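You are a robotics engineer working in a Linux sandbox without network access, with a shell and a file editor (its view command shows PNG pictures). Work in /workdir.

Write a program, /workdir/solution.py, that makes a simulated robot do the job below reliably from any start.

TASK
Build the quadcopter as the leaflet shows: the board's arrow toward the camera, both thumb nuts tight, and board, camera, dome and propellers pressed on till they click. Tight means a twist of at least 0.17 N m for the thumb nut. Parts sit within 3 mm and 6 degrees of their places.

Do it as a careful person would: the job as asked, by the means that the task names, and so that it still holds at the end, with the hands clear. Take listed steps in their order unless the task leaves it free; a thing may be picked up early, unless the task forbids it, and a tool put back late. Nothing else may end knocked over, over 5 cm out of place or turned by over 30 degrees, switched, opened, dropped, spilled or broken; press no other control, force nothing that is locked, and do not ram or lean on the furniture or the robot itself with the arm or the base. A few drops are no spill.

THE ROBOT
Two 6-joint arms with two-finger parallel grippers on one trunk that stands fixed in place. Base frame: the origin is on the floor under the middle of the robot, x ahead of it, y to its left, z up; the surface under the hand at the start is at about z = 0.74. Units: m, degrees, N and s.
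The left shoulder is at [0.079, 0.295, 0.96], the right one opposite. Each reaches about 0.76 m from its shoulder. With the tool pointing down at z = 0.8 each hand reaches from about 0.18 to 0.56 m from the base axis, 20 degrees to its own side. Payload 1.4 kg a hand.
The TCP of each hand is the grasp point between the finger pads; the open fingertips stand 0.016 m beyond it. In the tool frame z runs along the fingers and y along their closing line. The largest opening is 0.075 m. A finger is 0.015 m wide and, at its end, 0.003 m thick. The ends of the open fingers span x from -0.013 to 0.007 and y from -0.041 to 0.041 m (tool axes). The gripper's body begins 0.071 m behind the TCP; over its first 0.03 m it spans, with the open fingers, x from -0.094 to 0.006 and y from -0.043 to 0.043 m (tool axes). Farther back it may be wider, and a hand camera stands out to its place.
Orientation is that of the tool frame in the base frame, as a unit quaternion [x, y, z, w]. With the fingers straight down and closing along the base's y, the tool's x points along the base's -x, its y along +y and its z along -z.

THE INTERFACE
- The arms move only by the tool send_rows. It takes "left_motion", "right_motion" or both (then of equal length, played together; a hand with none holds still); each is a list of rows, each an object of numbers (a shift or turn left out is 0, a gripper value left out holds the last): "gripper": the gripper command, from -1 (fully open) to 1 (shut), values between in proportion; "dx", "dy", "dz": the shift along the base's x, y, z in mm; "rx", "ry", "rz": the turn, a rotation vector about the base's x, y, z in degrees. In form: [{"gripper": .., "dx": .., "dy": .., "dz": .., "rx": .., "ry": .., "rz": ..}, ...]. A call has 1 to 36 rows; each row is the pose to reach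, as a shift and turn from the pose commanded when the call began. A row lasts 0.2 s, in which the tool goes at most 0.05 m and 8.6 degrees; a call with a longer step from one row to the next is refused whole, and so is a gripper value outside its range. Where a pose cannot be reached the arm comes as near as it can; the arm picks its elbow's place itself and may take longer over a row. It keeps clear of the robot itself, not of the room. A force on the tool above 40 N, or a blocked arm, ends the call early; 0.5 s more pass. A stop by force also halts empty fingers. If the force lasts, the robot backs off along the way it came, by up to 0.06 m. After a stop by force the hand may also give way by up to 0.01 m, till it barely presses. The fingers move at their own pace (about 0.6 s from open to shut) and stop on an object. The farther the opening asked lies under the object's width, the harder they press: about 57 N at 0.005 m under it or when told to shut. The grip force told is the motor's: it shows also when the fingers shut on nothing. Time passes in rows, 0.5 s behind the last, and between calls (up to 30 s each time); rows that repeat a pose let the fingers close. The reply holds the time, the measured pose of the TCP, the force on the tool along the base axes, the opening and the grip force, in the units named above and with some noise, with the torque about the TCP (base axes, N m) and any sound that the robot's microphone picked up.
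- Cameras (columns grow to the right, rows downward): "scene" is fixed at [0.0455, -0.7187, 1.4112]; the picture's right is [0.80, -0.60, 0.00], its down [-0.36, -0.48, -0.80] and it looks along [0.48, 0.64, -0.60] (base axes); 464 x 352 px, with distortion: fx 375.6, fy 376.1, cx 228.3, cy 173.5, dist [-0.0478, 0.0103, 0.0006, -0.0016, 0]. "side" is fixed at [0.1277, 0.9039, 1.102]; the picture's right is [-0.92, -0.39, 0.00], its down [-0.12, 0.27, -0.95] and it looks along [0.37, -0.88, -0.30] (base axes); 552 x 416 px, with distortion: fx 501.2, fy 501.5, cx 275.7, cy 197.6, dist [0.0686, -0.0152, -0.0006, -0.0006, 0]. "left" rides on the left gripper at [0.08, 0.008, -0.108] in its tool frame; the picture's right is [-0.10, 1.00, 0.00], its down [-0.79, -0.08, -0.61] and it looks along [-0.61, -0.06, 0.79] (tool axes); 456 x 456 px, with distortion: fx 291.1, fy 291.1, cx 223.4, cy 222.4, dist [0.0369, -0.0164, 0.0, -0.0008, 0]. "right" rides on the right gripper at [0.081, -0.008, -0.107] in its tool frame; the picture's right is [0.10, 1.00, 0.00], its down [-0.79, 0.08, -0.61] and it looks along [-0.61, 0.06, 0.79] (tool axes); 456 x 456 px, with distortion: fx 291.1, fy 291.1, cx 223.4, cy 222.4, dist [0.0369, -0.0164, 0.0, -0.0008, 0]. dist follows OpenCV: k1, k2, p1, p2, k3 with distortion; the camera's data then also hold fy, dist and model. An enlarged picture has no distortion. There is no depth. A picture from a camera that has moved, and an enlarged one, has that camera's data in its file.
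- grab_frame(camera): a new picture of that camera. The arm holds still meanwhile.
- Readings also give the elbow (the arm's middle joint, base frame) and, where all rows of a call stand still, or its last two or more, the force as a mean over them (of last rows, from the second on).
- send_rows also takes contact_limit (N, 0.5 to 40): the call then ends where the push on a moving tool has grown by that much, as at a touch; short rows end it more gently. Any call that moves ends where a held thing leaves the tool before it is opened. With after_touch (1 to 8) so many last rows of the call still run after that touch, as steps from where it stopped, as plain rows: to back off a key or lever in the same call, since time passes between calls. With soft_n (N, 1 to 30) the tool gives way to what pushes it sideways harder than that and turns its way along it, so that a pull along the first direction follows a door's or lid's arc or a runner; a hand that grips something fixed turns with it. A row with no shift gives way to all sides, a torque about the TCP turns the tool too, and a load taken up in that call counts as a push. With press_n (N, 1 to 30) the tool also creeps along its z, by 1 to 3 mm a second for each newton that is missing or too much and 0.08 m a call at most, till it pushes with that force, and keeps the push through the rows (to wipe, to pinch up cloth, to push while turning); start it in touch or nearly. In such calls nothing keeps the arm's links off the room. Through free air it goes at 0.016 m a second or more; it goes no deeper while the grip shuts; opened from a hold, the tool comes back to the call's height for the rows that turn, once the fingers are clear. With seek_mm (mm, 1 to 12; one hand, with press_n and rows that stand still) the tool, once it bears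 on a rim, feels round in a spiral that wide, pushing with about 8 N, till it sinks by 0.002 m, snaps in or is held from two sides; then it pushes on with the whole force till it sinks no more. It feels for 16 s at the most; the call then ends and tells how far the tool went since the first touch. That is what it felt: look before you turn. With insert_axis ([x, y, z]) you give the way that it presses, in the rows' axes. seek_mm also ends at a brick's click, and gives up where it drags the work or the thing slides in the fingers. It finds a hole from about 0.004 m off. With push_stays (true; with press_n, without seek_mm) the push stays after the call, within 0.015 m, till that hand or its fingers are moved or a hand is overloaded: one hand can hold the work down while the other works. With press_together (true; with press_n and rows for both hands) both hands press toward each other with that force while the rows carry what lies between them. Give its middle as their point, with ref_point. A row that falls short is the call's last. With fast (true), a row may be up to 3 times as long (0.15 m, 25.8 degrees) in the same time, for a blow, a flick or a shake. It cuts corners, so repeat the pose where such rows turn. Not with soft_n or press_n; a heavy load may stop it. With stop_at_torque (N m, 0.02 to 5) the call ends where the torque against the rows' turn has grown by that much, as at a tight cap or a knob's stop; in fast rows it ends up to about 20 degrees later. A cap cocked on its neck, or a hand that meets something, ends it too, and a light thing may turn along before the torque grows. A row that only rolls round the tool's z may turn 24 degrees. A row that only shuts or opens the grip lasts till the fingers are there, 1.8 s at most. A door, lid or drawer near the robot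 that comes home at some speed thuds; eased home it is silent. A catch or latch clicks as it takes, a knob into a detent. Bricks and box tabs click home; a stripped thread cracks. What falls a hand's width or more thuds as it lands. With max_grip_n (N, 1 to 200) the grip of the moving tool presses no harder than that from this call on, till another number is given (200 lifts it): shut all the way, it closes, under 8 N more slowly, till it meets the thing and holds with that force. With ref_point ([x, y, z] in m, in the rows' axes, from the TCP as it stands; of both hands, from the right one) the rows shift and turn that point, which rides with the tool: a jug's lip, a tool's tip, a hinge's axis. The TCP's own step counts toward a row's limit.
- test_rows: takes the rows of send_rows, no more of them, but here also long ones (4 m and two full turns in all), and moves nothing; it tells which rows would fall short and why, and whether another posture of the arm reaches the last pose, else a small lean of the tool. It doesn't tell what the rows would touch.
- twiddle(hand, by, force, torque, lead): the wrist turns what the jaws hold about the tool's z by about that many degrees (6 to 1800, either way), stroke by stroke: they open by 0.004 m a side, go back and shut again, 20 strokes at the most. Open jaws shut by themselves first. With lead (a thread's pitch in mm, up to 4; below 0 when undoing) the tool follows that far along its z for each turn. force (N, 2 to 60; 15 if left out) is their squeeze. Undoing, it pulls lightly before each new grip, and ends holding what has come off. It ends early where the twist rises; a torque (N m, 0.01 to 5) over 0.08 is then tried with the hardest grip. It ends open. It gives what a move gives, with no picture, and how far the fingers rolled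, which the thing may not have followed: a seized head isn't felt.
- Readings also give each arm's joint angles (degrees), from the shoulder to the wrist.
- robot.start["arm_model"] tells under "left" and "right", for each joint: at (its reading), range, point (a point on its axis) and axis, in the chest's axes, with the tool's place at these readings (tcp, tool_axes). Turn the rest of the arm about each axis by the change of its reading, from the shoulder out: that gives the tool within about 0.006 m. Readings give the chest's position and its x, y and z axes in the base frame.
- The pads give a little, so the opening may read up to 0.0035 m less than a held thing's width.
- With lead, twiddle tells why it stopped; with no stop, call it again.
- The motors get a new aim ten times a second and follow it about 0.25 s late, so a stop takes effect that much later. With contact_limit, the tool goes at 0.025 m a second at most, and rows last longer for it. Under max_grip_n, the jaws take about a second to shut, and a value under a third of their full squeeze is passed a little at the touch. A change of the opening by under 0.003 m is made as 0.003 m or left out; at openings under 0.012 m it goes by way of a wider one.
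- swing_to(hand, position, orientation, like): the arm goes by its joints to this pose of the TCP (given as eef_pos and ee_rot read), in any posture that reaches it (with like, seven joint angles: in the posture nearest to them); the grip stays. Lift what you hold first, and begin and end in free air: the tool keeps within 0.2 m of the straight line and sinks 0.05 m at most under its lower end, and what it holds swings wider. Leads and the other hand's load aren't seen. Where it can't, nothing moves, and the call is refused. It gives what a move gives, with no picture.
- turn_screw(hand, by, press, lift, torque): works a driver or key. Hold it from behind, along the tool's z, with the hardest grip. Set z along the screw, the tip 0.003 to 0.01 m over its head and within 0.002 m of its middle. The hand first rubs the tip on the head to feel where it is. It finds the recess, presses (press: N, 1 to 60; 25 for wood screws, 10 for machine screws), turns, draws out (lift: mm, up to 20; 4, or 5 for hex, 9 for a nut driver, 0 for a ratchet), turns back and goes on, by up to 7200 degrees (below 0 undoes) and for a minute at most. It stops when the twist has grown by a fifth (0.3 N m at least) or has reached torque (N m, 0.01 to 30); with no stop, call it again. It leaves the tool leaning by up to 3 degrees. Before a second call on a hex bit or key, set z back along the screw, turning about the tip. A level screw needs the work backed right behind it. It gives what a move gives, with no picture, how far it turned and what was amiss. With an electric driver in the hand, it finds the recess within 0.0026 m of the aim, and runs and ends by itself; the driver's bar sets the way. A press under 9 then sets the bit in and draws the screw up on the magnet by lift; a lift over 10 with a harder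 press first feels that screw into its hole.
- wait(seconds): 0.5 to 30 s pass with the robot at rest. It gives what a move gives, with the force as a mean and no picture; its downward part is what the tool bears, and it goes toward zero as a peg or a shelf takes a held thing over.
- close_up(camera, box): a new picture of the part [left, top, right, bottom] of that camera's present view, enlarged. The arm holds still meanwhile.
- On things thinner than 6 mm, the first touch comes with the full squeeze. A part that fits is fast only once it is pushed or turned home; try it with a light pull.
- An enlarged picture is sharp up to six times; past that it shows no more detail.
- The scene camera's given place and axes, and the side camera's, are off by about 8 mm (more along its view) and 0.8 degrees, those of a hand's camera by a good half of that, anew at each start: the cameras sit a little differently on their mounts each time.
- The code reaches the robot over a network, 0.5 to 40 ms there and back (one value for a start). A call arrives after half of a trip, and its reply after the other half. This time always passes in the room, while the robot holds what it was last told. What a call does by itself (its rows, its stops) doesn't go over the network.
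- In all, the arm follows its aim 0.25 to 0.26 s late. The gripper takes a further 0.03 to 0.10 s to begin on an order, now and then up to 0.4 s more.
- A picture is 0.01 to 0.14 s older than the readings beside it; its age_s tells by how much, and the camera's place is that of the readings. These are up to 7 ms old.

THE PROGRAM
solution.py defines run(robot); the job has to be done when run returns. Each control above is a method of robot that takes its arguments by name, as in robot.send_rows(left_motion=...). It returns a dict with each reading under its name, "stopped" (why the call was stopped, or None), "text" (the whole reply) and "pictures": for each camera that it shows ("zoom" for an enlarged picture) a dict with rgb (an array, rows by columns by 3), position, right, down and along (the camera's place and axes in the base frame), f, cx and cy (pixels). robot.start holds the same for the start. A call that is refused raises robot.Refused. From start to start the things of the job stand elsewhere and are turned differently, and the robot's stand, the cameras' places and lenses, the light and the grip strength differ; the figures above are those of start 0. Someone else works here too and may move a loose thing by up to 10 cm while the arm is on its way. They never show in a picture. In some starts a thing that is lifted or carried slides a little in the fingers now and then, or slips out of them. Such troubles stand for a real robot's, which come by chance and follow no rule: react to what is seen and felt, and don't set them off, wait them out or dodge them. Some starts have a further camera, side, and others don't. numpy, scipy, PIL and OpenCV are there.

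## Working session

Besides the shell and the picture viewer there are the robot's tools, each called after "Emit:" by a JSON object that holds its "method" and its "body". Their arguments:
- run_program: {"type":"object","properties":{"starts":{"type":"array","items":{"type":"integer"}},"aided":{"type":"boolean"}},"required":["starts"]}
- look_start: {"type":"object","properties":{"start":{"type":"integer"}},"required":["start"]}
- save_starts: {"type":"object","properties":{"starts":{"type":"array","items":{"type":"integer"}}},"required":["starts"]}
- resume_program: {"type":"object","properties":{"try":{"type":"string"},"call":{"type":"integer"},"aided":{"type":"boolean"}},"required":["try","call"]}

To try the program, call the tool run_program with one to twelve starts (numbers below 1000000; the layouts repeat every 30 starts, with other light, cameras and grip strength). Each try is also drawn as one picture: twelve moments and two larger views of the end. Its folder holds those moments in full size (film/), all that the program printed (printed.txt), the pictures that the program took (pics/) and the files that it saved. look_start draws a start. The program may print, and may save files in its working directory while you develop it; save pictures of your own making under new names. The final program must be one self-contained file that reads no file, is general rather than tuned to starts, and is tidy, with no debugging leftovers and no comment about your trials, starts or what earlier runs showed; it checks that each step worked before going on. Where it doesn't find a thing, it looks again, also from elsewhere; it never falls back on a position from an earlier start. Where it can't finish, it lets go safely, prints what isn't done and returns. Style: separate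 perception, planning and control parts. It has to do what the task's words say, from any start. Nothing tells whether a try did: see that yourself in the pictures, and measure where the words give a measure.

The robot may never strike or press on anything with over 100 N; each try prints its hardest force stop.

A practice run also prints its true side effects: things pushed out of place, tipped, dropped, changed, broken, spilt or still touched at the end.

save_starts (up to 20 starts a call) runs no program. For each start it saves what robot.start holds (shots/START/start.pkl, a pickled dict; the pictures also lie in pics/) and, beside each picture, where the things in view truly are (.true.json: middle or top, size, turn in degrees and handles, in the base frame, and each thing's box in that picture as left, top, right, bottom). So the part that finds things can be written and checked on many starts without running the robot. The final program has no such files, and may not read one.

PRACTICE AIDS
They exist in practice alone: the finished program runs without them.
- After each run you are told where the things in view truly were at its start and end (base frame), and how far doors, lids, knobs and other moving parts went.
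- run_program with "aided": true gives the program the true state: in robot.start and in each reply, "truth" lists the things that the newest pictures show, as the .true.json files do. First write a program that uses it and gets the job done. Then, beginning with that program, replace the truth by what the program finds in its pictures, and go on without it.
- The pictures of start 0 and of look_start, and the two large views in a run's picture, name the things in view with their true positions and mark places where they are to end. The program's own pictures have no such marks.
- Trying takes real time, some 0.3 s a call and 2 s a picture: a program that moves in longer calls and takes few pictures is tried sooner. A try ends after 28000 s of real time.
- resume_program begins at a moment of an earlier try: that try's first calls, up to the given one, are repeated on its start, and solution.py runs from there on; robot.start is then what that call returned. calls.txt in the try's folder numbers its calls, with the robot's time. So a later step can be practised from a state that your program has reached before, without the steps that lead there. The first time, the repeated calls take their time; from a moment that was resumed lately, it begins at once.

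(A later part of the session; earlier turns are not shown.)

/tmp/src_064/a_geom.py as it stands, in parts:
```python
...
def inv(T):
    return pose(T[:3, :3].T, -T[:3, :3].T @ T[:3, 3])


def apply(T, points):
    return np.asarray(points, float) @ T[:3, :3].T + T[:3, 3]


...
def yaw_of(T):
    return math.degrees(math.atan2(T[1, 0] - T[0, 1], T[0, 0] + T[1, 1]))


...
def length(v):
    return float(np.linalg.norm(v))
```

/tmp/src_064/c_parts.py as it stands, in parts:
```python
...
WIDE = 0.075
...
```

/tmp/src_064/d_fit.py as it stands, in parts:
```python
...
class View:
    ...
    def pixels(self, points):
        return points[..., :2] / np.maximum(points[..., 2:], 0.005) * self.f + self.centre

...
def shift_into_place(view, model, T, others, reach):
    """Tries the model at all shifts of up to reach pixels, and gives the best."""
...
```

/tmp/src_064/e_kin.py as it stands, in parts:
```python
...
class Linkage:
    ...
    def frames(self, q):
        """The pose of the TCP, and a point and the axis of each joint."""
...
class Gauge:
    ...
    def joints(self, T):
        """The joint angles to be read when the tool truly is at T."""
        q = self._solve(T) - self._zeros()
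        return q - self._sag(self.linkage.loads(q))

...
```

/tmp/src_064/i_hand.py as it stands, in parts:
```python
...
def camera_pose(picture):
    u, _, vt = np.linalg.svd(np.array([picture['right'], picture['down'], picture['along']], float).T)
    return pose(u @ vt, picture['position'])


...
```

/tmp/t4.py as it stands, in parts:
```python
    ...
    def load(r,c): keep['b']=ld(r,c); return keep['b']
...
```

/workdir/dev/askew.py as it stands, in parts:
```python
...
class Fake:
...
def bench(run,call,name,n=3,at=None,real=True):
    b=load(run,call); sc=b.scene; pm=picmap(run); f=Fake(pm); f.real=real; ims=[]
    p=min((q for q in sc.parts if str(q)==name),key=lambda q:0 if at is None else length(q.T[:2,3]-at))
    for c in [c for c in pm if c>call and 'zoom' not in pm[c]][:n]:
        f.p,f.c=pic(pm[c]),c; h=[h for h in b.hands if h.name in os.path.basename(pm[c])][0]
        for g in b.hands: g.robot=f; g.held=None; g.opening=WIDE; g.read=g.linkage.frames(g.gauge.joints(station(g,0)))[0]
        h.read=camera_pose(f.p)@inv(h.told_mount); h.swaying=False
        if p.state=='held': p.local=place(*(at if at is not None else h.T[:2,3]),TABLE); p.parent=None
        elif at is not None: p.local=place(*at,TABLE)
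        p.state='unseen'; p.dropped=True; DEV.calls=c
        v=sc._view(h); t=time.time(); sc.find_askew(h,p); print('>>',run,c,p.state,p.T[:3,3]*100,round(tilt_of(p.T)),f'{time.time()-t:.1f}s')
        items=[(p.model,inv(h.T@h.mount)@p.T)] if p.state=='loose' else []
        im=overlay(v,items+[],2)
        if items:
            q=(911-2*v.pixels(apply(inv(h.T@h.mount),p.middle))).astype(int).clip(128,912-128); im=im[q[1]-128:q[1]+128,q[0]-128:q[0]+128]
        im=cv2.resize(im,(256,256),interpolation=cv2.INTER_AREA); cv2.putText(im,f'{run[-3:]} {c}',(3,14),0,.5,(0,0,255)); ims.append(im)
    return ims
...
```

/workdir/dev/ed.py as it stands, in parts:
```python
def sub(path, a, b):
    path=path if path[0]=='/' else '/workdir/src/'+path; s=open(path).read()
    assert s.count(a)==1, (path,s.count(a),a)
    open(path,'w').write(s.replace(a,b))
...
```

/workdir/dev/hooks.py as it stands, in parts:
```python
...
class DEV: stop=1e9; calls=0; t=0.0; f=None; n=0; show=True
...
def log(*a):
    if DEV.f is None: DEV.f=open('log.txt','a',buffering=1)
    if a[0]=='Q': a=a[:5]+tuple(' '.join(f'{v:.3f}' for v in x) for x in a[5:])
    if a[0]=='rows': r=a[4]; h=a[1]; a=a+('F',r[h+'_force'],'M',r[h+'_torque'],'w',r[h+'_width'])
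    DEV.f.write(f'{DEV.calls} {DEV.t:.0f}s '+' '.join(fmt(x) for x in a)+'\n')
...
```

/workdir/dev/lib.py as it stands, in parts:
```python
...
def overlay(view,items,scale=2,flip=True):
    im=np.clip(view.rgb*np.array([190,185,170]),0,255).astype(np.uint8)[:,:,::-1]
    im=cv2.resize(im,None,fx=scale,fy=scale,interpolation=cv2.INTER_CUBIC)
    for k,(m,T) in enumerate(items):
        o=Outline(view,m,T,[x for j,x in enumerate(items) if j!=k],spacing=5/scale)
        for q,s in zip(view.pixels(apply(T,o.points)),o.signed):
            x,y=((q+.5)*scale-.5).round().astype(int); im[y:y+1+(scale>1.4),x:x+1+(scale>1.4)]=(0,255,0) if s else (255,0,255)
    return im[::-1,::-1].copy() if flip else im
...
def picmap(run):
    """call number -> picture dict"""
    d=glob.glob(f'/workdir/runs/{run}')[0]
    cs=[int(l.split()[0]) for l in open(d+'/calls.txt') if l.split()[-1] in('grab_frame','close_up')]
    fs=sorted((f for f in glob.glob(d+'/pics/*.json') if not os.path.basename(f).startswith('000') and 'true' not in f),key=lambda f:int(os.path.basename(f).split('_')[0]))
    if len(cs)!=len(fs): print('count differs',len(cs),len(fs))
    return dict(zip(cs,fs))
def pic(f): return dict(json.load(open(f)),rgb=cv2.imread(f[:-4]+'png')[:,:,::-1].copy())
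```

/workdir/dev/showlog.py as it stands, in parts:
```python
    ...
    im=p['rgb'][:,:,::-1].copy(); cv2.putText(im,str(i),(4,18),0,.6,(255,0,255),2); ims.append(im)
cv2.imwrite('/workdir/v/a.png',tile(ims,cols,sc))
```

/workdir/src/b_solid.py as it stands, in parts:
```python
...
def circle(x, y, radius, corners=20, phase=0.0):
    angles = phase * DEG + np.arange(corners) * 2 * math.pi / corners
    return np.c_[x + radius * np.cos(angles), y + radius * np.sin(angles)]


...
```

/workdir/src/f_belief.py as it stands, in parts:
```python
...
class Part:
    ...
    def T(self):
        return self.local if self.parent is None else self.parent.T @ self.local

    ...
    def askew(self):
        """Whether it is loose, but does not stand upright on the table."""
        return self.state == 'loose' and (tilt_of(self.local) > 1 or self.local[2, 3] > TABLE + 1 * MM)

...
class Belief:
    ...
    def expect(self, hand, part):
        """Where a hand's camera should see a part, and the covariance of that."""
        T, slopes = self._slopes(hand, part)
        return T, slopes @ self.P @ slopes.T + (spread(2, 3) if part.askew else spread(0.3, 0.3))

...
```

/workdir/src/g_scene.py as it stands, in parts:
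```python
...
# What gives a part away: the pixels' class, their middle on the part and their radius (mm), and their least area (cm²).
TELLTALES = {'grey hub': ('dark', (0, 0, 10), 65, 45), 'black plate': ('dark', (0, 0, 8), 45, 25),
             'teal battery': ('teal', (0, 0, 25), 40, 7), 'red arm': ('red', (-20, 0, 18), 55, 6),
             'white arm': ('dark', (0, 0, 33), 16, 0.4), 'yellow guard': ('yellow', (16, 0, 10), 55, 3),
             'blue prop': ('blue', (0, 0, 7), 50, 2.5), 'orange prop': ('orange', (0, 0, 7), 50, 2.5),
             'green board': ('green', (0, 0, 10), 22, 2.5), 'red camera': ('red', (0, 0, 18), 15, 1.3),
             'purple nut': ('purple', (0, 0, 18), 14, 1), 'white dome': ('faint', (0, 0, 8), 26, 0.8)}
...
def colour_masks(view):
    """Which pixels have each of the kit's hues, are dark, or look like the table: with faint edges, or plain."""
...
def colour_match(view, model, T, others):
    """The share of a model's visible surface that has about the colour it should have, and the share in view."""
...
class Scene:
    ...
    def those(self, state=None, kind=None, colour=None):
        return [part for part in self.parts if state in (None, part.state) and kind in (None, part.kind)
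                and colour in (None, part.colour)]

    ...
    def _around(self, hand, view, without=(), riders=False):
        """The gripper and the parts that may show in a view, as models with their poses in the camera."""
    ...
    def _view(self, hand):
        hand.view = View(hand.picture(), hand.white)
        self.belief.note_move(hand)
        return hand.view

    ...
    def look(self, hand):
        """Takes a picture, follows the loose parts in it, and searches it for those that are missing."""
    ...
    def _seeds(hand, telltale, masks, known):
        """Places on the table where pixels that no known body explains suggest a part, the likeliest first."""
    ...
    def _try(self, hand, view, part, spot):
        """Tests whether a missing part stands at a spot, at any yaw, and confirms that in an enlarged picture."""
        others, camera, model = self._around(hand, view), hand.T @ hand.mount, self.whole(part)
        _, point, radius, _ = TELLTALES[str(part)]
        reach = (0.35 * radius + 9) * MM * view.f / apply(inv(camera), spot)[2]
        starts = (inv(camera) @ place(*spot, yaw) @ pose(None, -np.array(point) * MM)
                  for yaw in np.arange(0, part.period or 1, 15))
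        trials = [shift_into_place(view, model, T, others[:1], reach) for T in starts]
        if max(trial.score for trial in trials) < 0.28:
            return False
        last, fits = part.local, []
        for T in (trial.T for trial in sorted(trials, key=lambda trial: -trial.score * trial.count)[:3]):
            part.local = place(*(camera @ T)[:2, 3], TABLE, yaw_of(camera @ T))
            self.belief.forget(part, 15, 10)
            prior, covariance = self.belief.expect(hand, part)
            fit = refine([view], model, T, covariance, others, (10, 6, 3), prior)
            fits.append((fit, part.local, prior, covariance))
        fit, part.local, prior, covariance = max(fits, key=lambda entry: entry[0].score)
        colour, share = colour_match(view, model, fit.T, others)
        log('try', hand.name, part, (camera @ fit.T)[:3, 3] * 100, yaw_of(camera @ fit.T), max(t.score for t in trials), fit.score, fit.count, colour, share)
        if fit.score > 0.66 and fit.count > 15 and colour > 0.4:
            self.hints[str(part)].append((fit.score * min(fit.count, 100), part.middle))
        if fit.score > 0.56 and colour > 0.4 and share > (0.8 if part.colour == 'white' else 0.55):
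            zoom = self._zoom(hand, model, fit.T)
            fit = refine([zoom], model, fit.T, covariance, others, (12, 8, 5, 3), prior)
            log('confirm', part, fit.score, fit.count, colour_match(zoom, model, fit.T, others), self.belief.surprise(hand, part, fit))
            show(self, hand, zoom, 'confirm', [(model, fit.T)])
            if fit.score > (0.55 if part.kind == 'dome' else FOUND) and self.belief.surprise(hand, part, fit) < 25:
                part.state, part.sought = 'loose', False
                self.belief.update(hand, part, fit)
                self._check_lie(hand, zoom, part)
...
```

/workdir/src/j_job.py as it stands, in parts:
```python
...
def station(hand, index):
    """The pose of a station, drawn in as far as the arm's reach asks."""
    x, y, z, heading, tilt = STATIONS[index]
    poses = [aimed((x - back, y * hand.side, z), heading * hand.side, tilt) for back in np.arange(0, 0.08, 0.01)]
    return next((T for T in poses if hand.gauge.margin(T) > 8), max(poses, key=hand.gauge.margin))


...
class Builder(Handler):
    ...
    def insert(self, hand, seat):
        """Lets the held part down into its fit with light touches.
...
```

```bash
cd /workdir; cat > /tmp/t5.py <<'EOF'
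exec(open('/workdir/dev/askew.py').read().split("def bench")[0])
import io
for run,s in [('064_start229',162),('064_start243',380),('064_start263',868),('064_start237',639),('064_start264',625),('064_start238',1219),('064_start235',1209),('064_start238',1467),('064_start235',1518)]:
    pm=picmap(run); f=Fake(pm); f.real=False; out=[]
    for c in [c for c in pm if c>s and 'zoom' not in pm[c]][:4]:
        b=load(run,s); sc=b.scene; h=[h for h in b.hands if h.name in os.path.basename(pm[c])][0]; hub=sc.hub
        for g in b.hands: g.robot=f; g.held=None; g.opening=WIDE; g.read=g.linkage.frames(g.gauge.joints(station(g,0)))[0]
        f.p,f.c=pic(pm[c]),c; h.read=camera_pose(f.p)@inv(h.told_mount); h.swaying=False
        DEV.f=io.StringIO()
        v=sc._view(h); T=sc.belief.expect(h,hub)[0]; share=colour_match(v,hub.model,T,sc._around(h,v,[hub],riders=True))[1]
        if share<.65: continue
        T0=hub.T; hub.state='unseen'; t=time.time(); sc.look(h)
        tr=[' '.join(np.array(l.split())[[-5,-4,-2,-1]]) if ' try ' in l else l.split()[5] for l in DEV.f.getvalue().split('\n') if 'grey hub' in l and (' try ' in l or 'confirm' in l)]
        out.append(('ok' if hub.state=='loose' and length((hub.T-T0)[:3,3])<.006 and abs(yaw_of(inv(T0)@hub.T))<4 else 'WRONG' if hub.state=='loose' else 'miss')+f'{tr}')
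    print(run[-3:],len(sc.those('mounted')),*out)
EOF
time python3 /tmp/t5.py
```

```text
229 0 miss['0.83 0.75 0.95 1.00', '0.56'] miss[] miss['0.83 0.74 0.96 0.99', '0.57']
243 1 miss['0.76 0.75 0.87 1.00', '0.51'] ok['0.78 0.80 0.89 1.00', '0.69'] miss['0.79 0.75 0.87 1.00', '0.58']
263 5 miss[] miss['0.41 0.67 0.84 0.78', '0.39']
237 6 miss[] miss[] miss[] miss[]
264 8 ok['0.58 0.80 0.90 0.98', '0.75'] ok['0.57 0.77 0.82 0.57', '0.70'] miss['0.46 0.75 0.82 0.49']
238 11 miss[]
235 13 miss[] miss[]
238 17 miss[] miss[] miss[]
235 18 miss['0.42 0.72 0.82 0.47'] miss[]
real	0m22.265s
user	0m24.712s
sys	0m0.571s
```

```bash
cd /workdir; cat > /tmp/e6.py <<'EOF'
import sys; sys.path.insert(0,'/workdir/dev')
from ed import *
sub('g_scene.py',"'grey hub': ('dark', (0, 0, 10), 65, 45), 'black plate'","'grey hub': ('dark', (0, 0, 10), 65, 25), 'black plate'")
sub('g_scene.py',"""                  for yaw in np.arange(0, part.period or 1, 15))
        trials = [shift_into_place(view, model, T, others[:1], reach) for T in starts]
""","""                  for yaw in np.arange(0, part.period or 1, 15 if np.ptp(model.corners[:, :2]) < 0.15 else 6))
        trials = [shift_into_place(view, model, T, others[:1], reach) for T in starts]
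        log('trial', part, spot * 100, max(trial.score for trial in trials))
""")
sub('g_scene.py',"        if fit.score > 0.56 and colour > 0.4 and share > (0.8 if part.colour == 'white' else 0.55):","        if fit.score > 0.56 and colour > 0.4 and (share > (0.8 if part.colour == 'white' else 0.55) or fit.count > 500):")
EOF
python3 /tmp/e6.py; sed -i "s/tr=\[.*/tr=[' '.join(np.array(l.split())[[-4,-3,-1]]) if ' try ' in l else 't'+l.split()[-1] if ' trial ' in l else 'z'+l.split()[5] for l in DEV.f.getvalue().split('\\\\n') if 'grey hub' in l and (' try ' in l or ' trial ' in l or 'confirm' in l)]/" /tmp/t5.py; time python3 /tmp/t5.py | tr -d "'"
```

```text
229 0 miss[t0.83, 0.75 338.40 1.00, z0.56, t0.19] miss[] miss[t0.83, 0.74 343.60 0.99, z0.57]
243 1 miss[t0.76, 0.75 426.20 1.00, z0.51] ok[t0.78, 0.80 426.60 1.00, z0.69] miss[t0.79, 0.75 432.80 1.00, z0.58]
263 5 miss[] miss[t0.47, 0.67 301.20 0.78, z0.39]
237 6 miss[t0.15] miss[t0.11] miss[t0.11] miss[t0.11]
264 8 ok[t0.58, 0.80 841.20 0.98, z0.75] ok[t0.57, 0.77 601.80 0.57, z0.70] ok[t0.46, 0.75 541.60 0.49, z0.66]
238 11 miss[]
235 13 miss[] miss[t0.09, t0.08]
238 17 ok[t0.36, 0.75 1574.20 0.79, z0.75] miss[t0.22] miss[t0.28, t0.11]
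235 18 ok[t0.42, 0.72 1280.60 0.47, z0.70] ok[t0.34, 0.81 1419.20 0.38, z0.81]
real	0m41.497s
user	0m43.410s
sys	0m1.522s
```

```bash
cd /workdir; cat > /tmp/t6.py <<'EOF'
exec(open('/workdir/dev/askew.py').read().split("def bench")[0])
import io
ims=[]
for run,s in [('064_start229',162),('064_start263',868),('064_start238',1219),('064_start235',1209),('064_start238',1467)]:
    pm=picmap(run); f=Fake(pm); f.real=False
    for c in [c for c in pm if c>s and 'zoom' not in pm[c]][:4]:
        b=load(run,s); sc=b.scene; h=[h for h in b.hands if h.name in os.path.basename(pm[c])][0]; hub=sc.hub
        for g in b.hands: g.robot=f; g.held=None; g.opening=WIDE; g.read=g.linkage.frames(g.gauge.joints(station(g,0)))[0]
        f.p,f.c=pic(pm[c]),c; h.read=camera_pose(f.p)@inv(h.told_mount); h.swaying=False
        v=sc._view(h); T=sc.belief.expect(h,hub)[0]; share=colour_match(v,hub.model,T,sc._around(h,v,[hub],riders=True))[1]
        if share<.65: continue
        hub.state='unseen'; m=colour_masks(v); sp=sc._seeds(h,TELLTALES['grey hub'],m,sc._around(h,v))
        im=overlay(v,[],1,False); im[m['dark']]//=2; im[m['dark'],0]=160
        for q in v.pixels(apply(inv(h.T@h.mount),sp)).astype(int): cv2.circle(im,tuple(q),6,(0,0,255),-1)
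        cv2.circle(im,tuple(v.pixels(T[:3,3]).astype(int)),4,(0,255,0),-1)
        im=cv2.resize(im,(256,256),interpolation=cv2.INTER_AREA); cv2.putText(im,f'{run[-3:]} {c}',(3,14),0,.5,(0,255,255)); ims.append(im)
while len(ims)%6: ims.append(0*ims[0])
cv2.imwrite('/workdir/v/a.png',np.vstack([np.hstack(ims[k:k+6]) for k in range(0,len(ims),6)]))
EOF
python3 /tmp/t6.py
```

```text
(no output)
```

View /workdir/v/a.png

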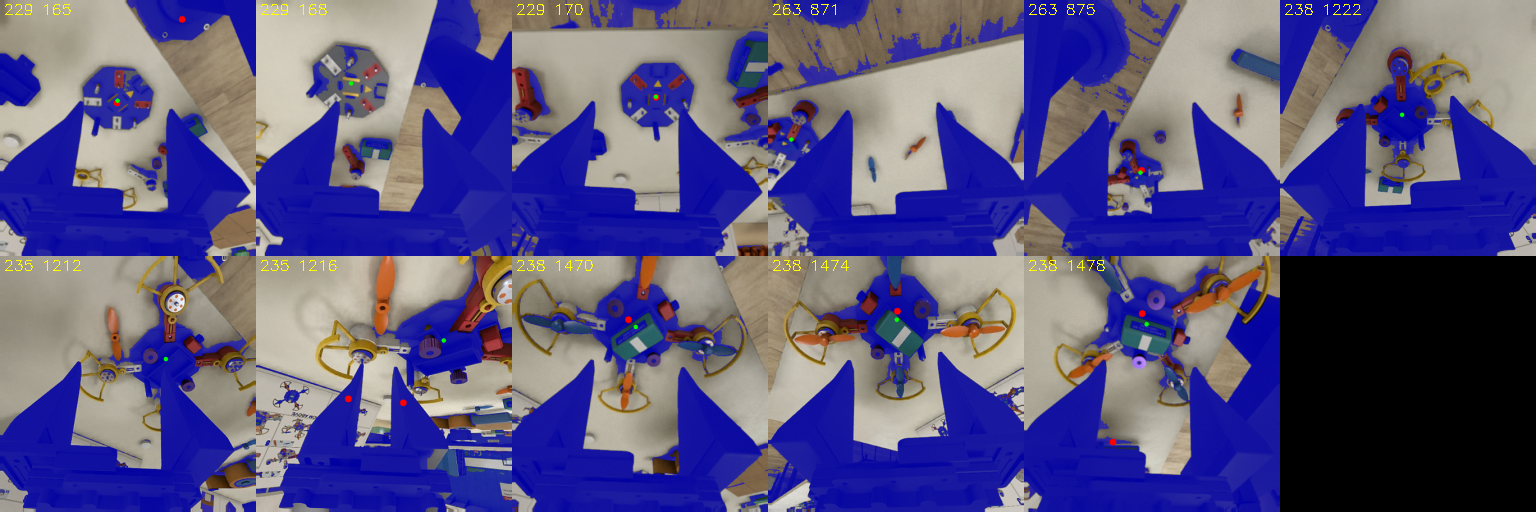

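```bash
cd /workdir; wc -l src/*.py; df -h /workdir | tail -1
```

```text
   110 src/a_geom.py
   178 src/b_solid.py
   122 src/c_parts.py
   181 src/d_fit.py
   125 src/e_kin.py
   155 src/f_belief.py
   435 src/g_scene.py
   617 src/h_plan.py
   171 src/i_hand.py
   622 src/j_job.py
     8 src/k_run.py
  2724 total
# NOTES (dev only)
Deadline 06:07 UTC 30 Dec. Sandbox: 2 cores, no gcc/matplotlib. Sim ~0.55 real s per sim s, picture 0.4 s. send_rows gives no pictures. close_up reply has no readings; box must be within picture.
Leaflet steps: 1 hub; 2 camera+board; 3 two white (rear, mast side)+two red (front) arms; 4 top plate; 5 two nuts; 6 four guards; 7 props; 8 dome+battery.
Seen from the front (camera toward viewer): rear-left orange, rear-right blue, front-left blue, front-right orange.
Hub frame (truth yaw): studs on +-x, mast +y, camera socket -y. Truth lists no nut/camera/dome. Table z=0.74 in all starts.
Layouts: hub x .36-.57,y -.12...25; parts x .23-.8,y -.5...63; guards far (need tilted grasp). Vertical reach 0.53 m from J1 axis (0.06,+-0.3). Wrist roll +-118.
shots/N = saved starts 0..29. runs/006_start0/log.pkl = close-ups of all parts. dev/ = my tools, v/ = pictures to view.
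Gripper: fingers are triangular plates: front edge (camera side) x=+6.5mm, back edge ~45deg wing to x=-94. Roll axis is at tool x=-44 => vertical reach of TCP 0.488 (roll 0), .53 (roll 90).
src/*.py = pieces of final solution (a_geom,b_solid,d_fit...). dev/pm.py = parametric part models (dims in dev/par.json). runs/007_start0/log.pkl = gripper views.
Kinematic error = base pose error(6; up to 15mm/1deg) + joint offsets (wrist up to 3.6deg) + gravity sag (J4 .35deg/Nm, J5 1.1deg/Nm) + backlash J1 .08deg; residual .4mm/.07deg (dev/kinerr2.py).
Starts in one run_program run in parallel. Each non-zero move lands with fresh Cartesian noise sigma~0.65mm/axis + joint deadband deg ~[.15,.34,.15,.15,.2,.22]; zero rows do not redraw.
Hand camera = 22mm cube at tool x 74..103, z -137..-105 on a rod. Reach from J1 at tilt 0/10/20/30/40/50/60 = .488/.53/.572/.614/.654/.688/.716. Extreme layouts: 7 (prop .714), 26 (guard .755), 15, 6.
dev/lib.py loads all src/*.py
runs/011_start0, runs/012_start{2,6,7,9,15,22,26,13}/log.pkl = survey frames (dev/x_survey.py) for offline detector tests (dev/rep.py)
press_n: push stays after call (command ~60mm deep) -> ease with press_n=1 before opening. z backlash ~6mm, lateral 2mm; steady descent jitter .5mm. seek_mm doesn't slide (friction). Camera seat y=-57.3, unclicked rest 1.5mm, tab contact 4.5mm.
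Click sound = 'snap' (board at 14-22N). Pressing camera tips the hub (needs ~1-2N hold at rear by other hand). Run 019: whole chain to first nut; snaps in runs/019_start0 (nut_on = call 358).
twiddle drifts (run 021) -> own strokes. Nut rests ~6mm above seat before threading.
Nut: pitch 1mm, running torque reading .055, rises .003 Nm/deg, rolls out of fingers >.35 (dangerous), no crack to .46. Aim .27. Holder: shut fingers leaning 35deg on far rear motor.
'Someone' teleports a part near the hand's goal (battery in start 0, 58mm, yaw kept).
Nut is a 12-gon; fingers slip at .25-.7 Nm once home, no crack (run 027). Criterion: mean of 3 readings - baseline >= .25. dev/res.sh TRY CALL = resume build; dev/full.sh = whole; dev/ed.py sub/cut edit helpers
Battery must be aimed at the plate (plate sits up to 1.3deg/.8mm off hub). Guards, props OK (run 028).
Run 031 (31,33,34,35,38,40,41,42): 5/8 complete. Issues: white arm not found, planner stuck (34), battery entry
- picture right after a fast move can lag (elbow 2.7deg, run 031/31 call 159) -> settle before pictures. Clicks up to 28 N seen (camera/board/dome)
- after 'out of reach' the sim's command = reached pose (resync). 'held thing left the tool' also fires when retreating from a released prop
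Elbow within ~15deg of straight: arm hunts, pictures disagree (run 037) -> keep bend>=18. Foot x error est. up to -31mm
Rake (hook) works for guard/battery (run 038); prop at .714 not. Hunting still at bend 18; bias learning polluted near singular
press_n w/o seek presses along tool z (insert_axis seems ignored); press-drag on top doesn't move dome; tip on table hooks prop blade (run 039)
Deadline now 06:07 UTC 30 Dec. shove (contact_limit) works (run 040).
/dev/vda        252G   29G   53G  35% /
```

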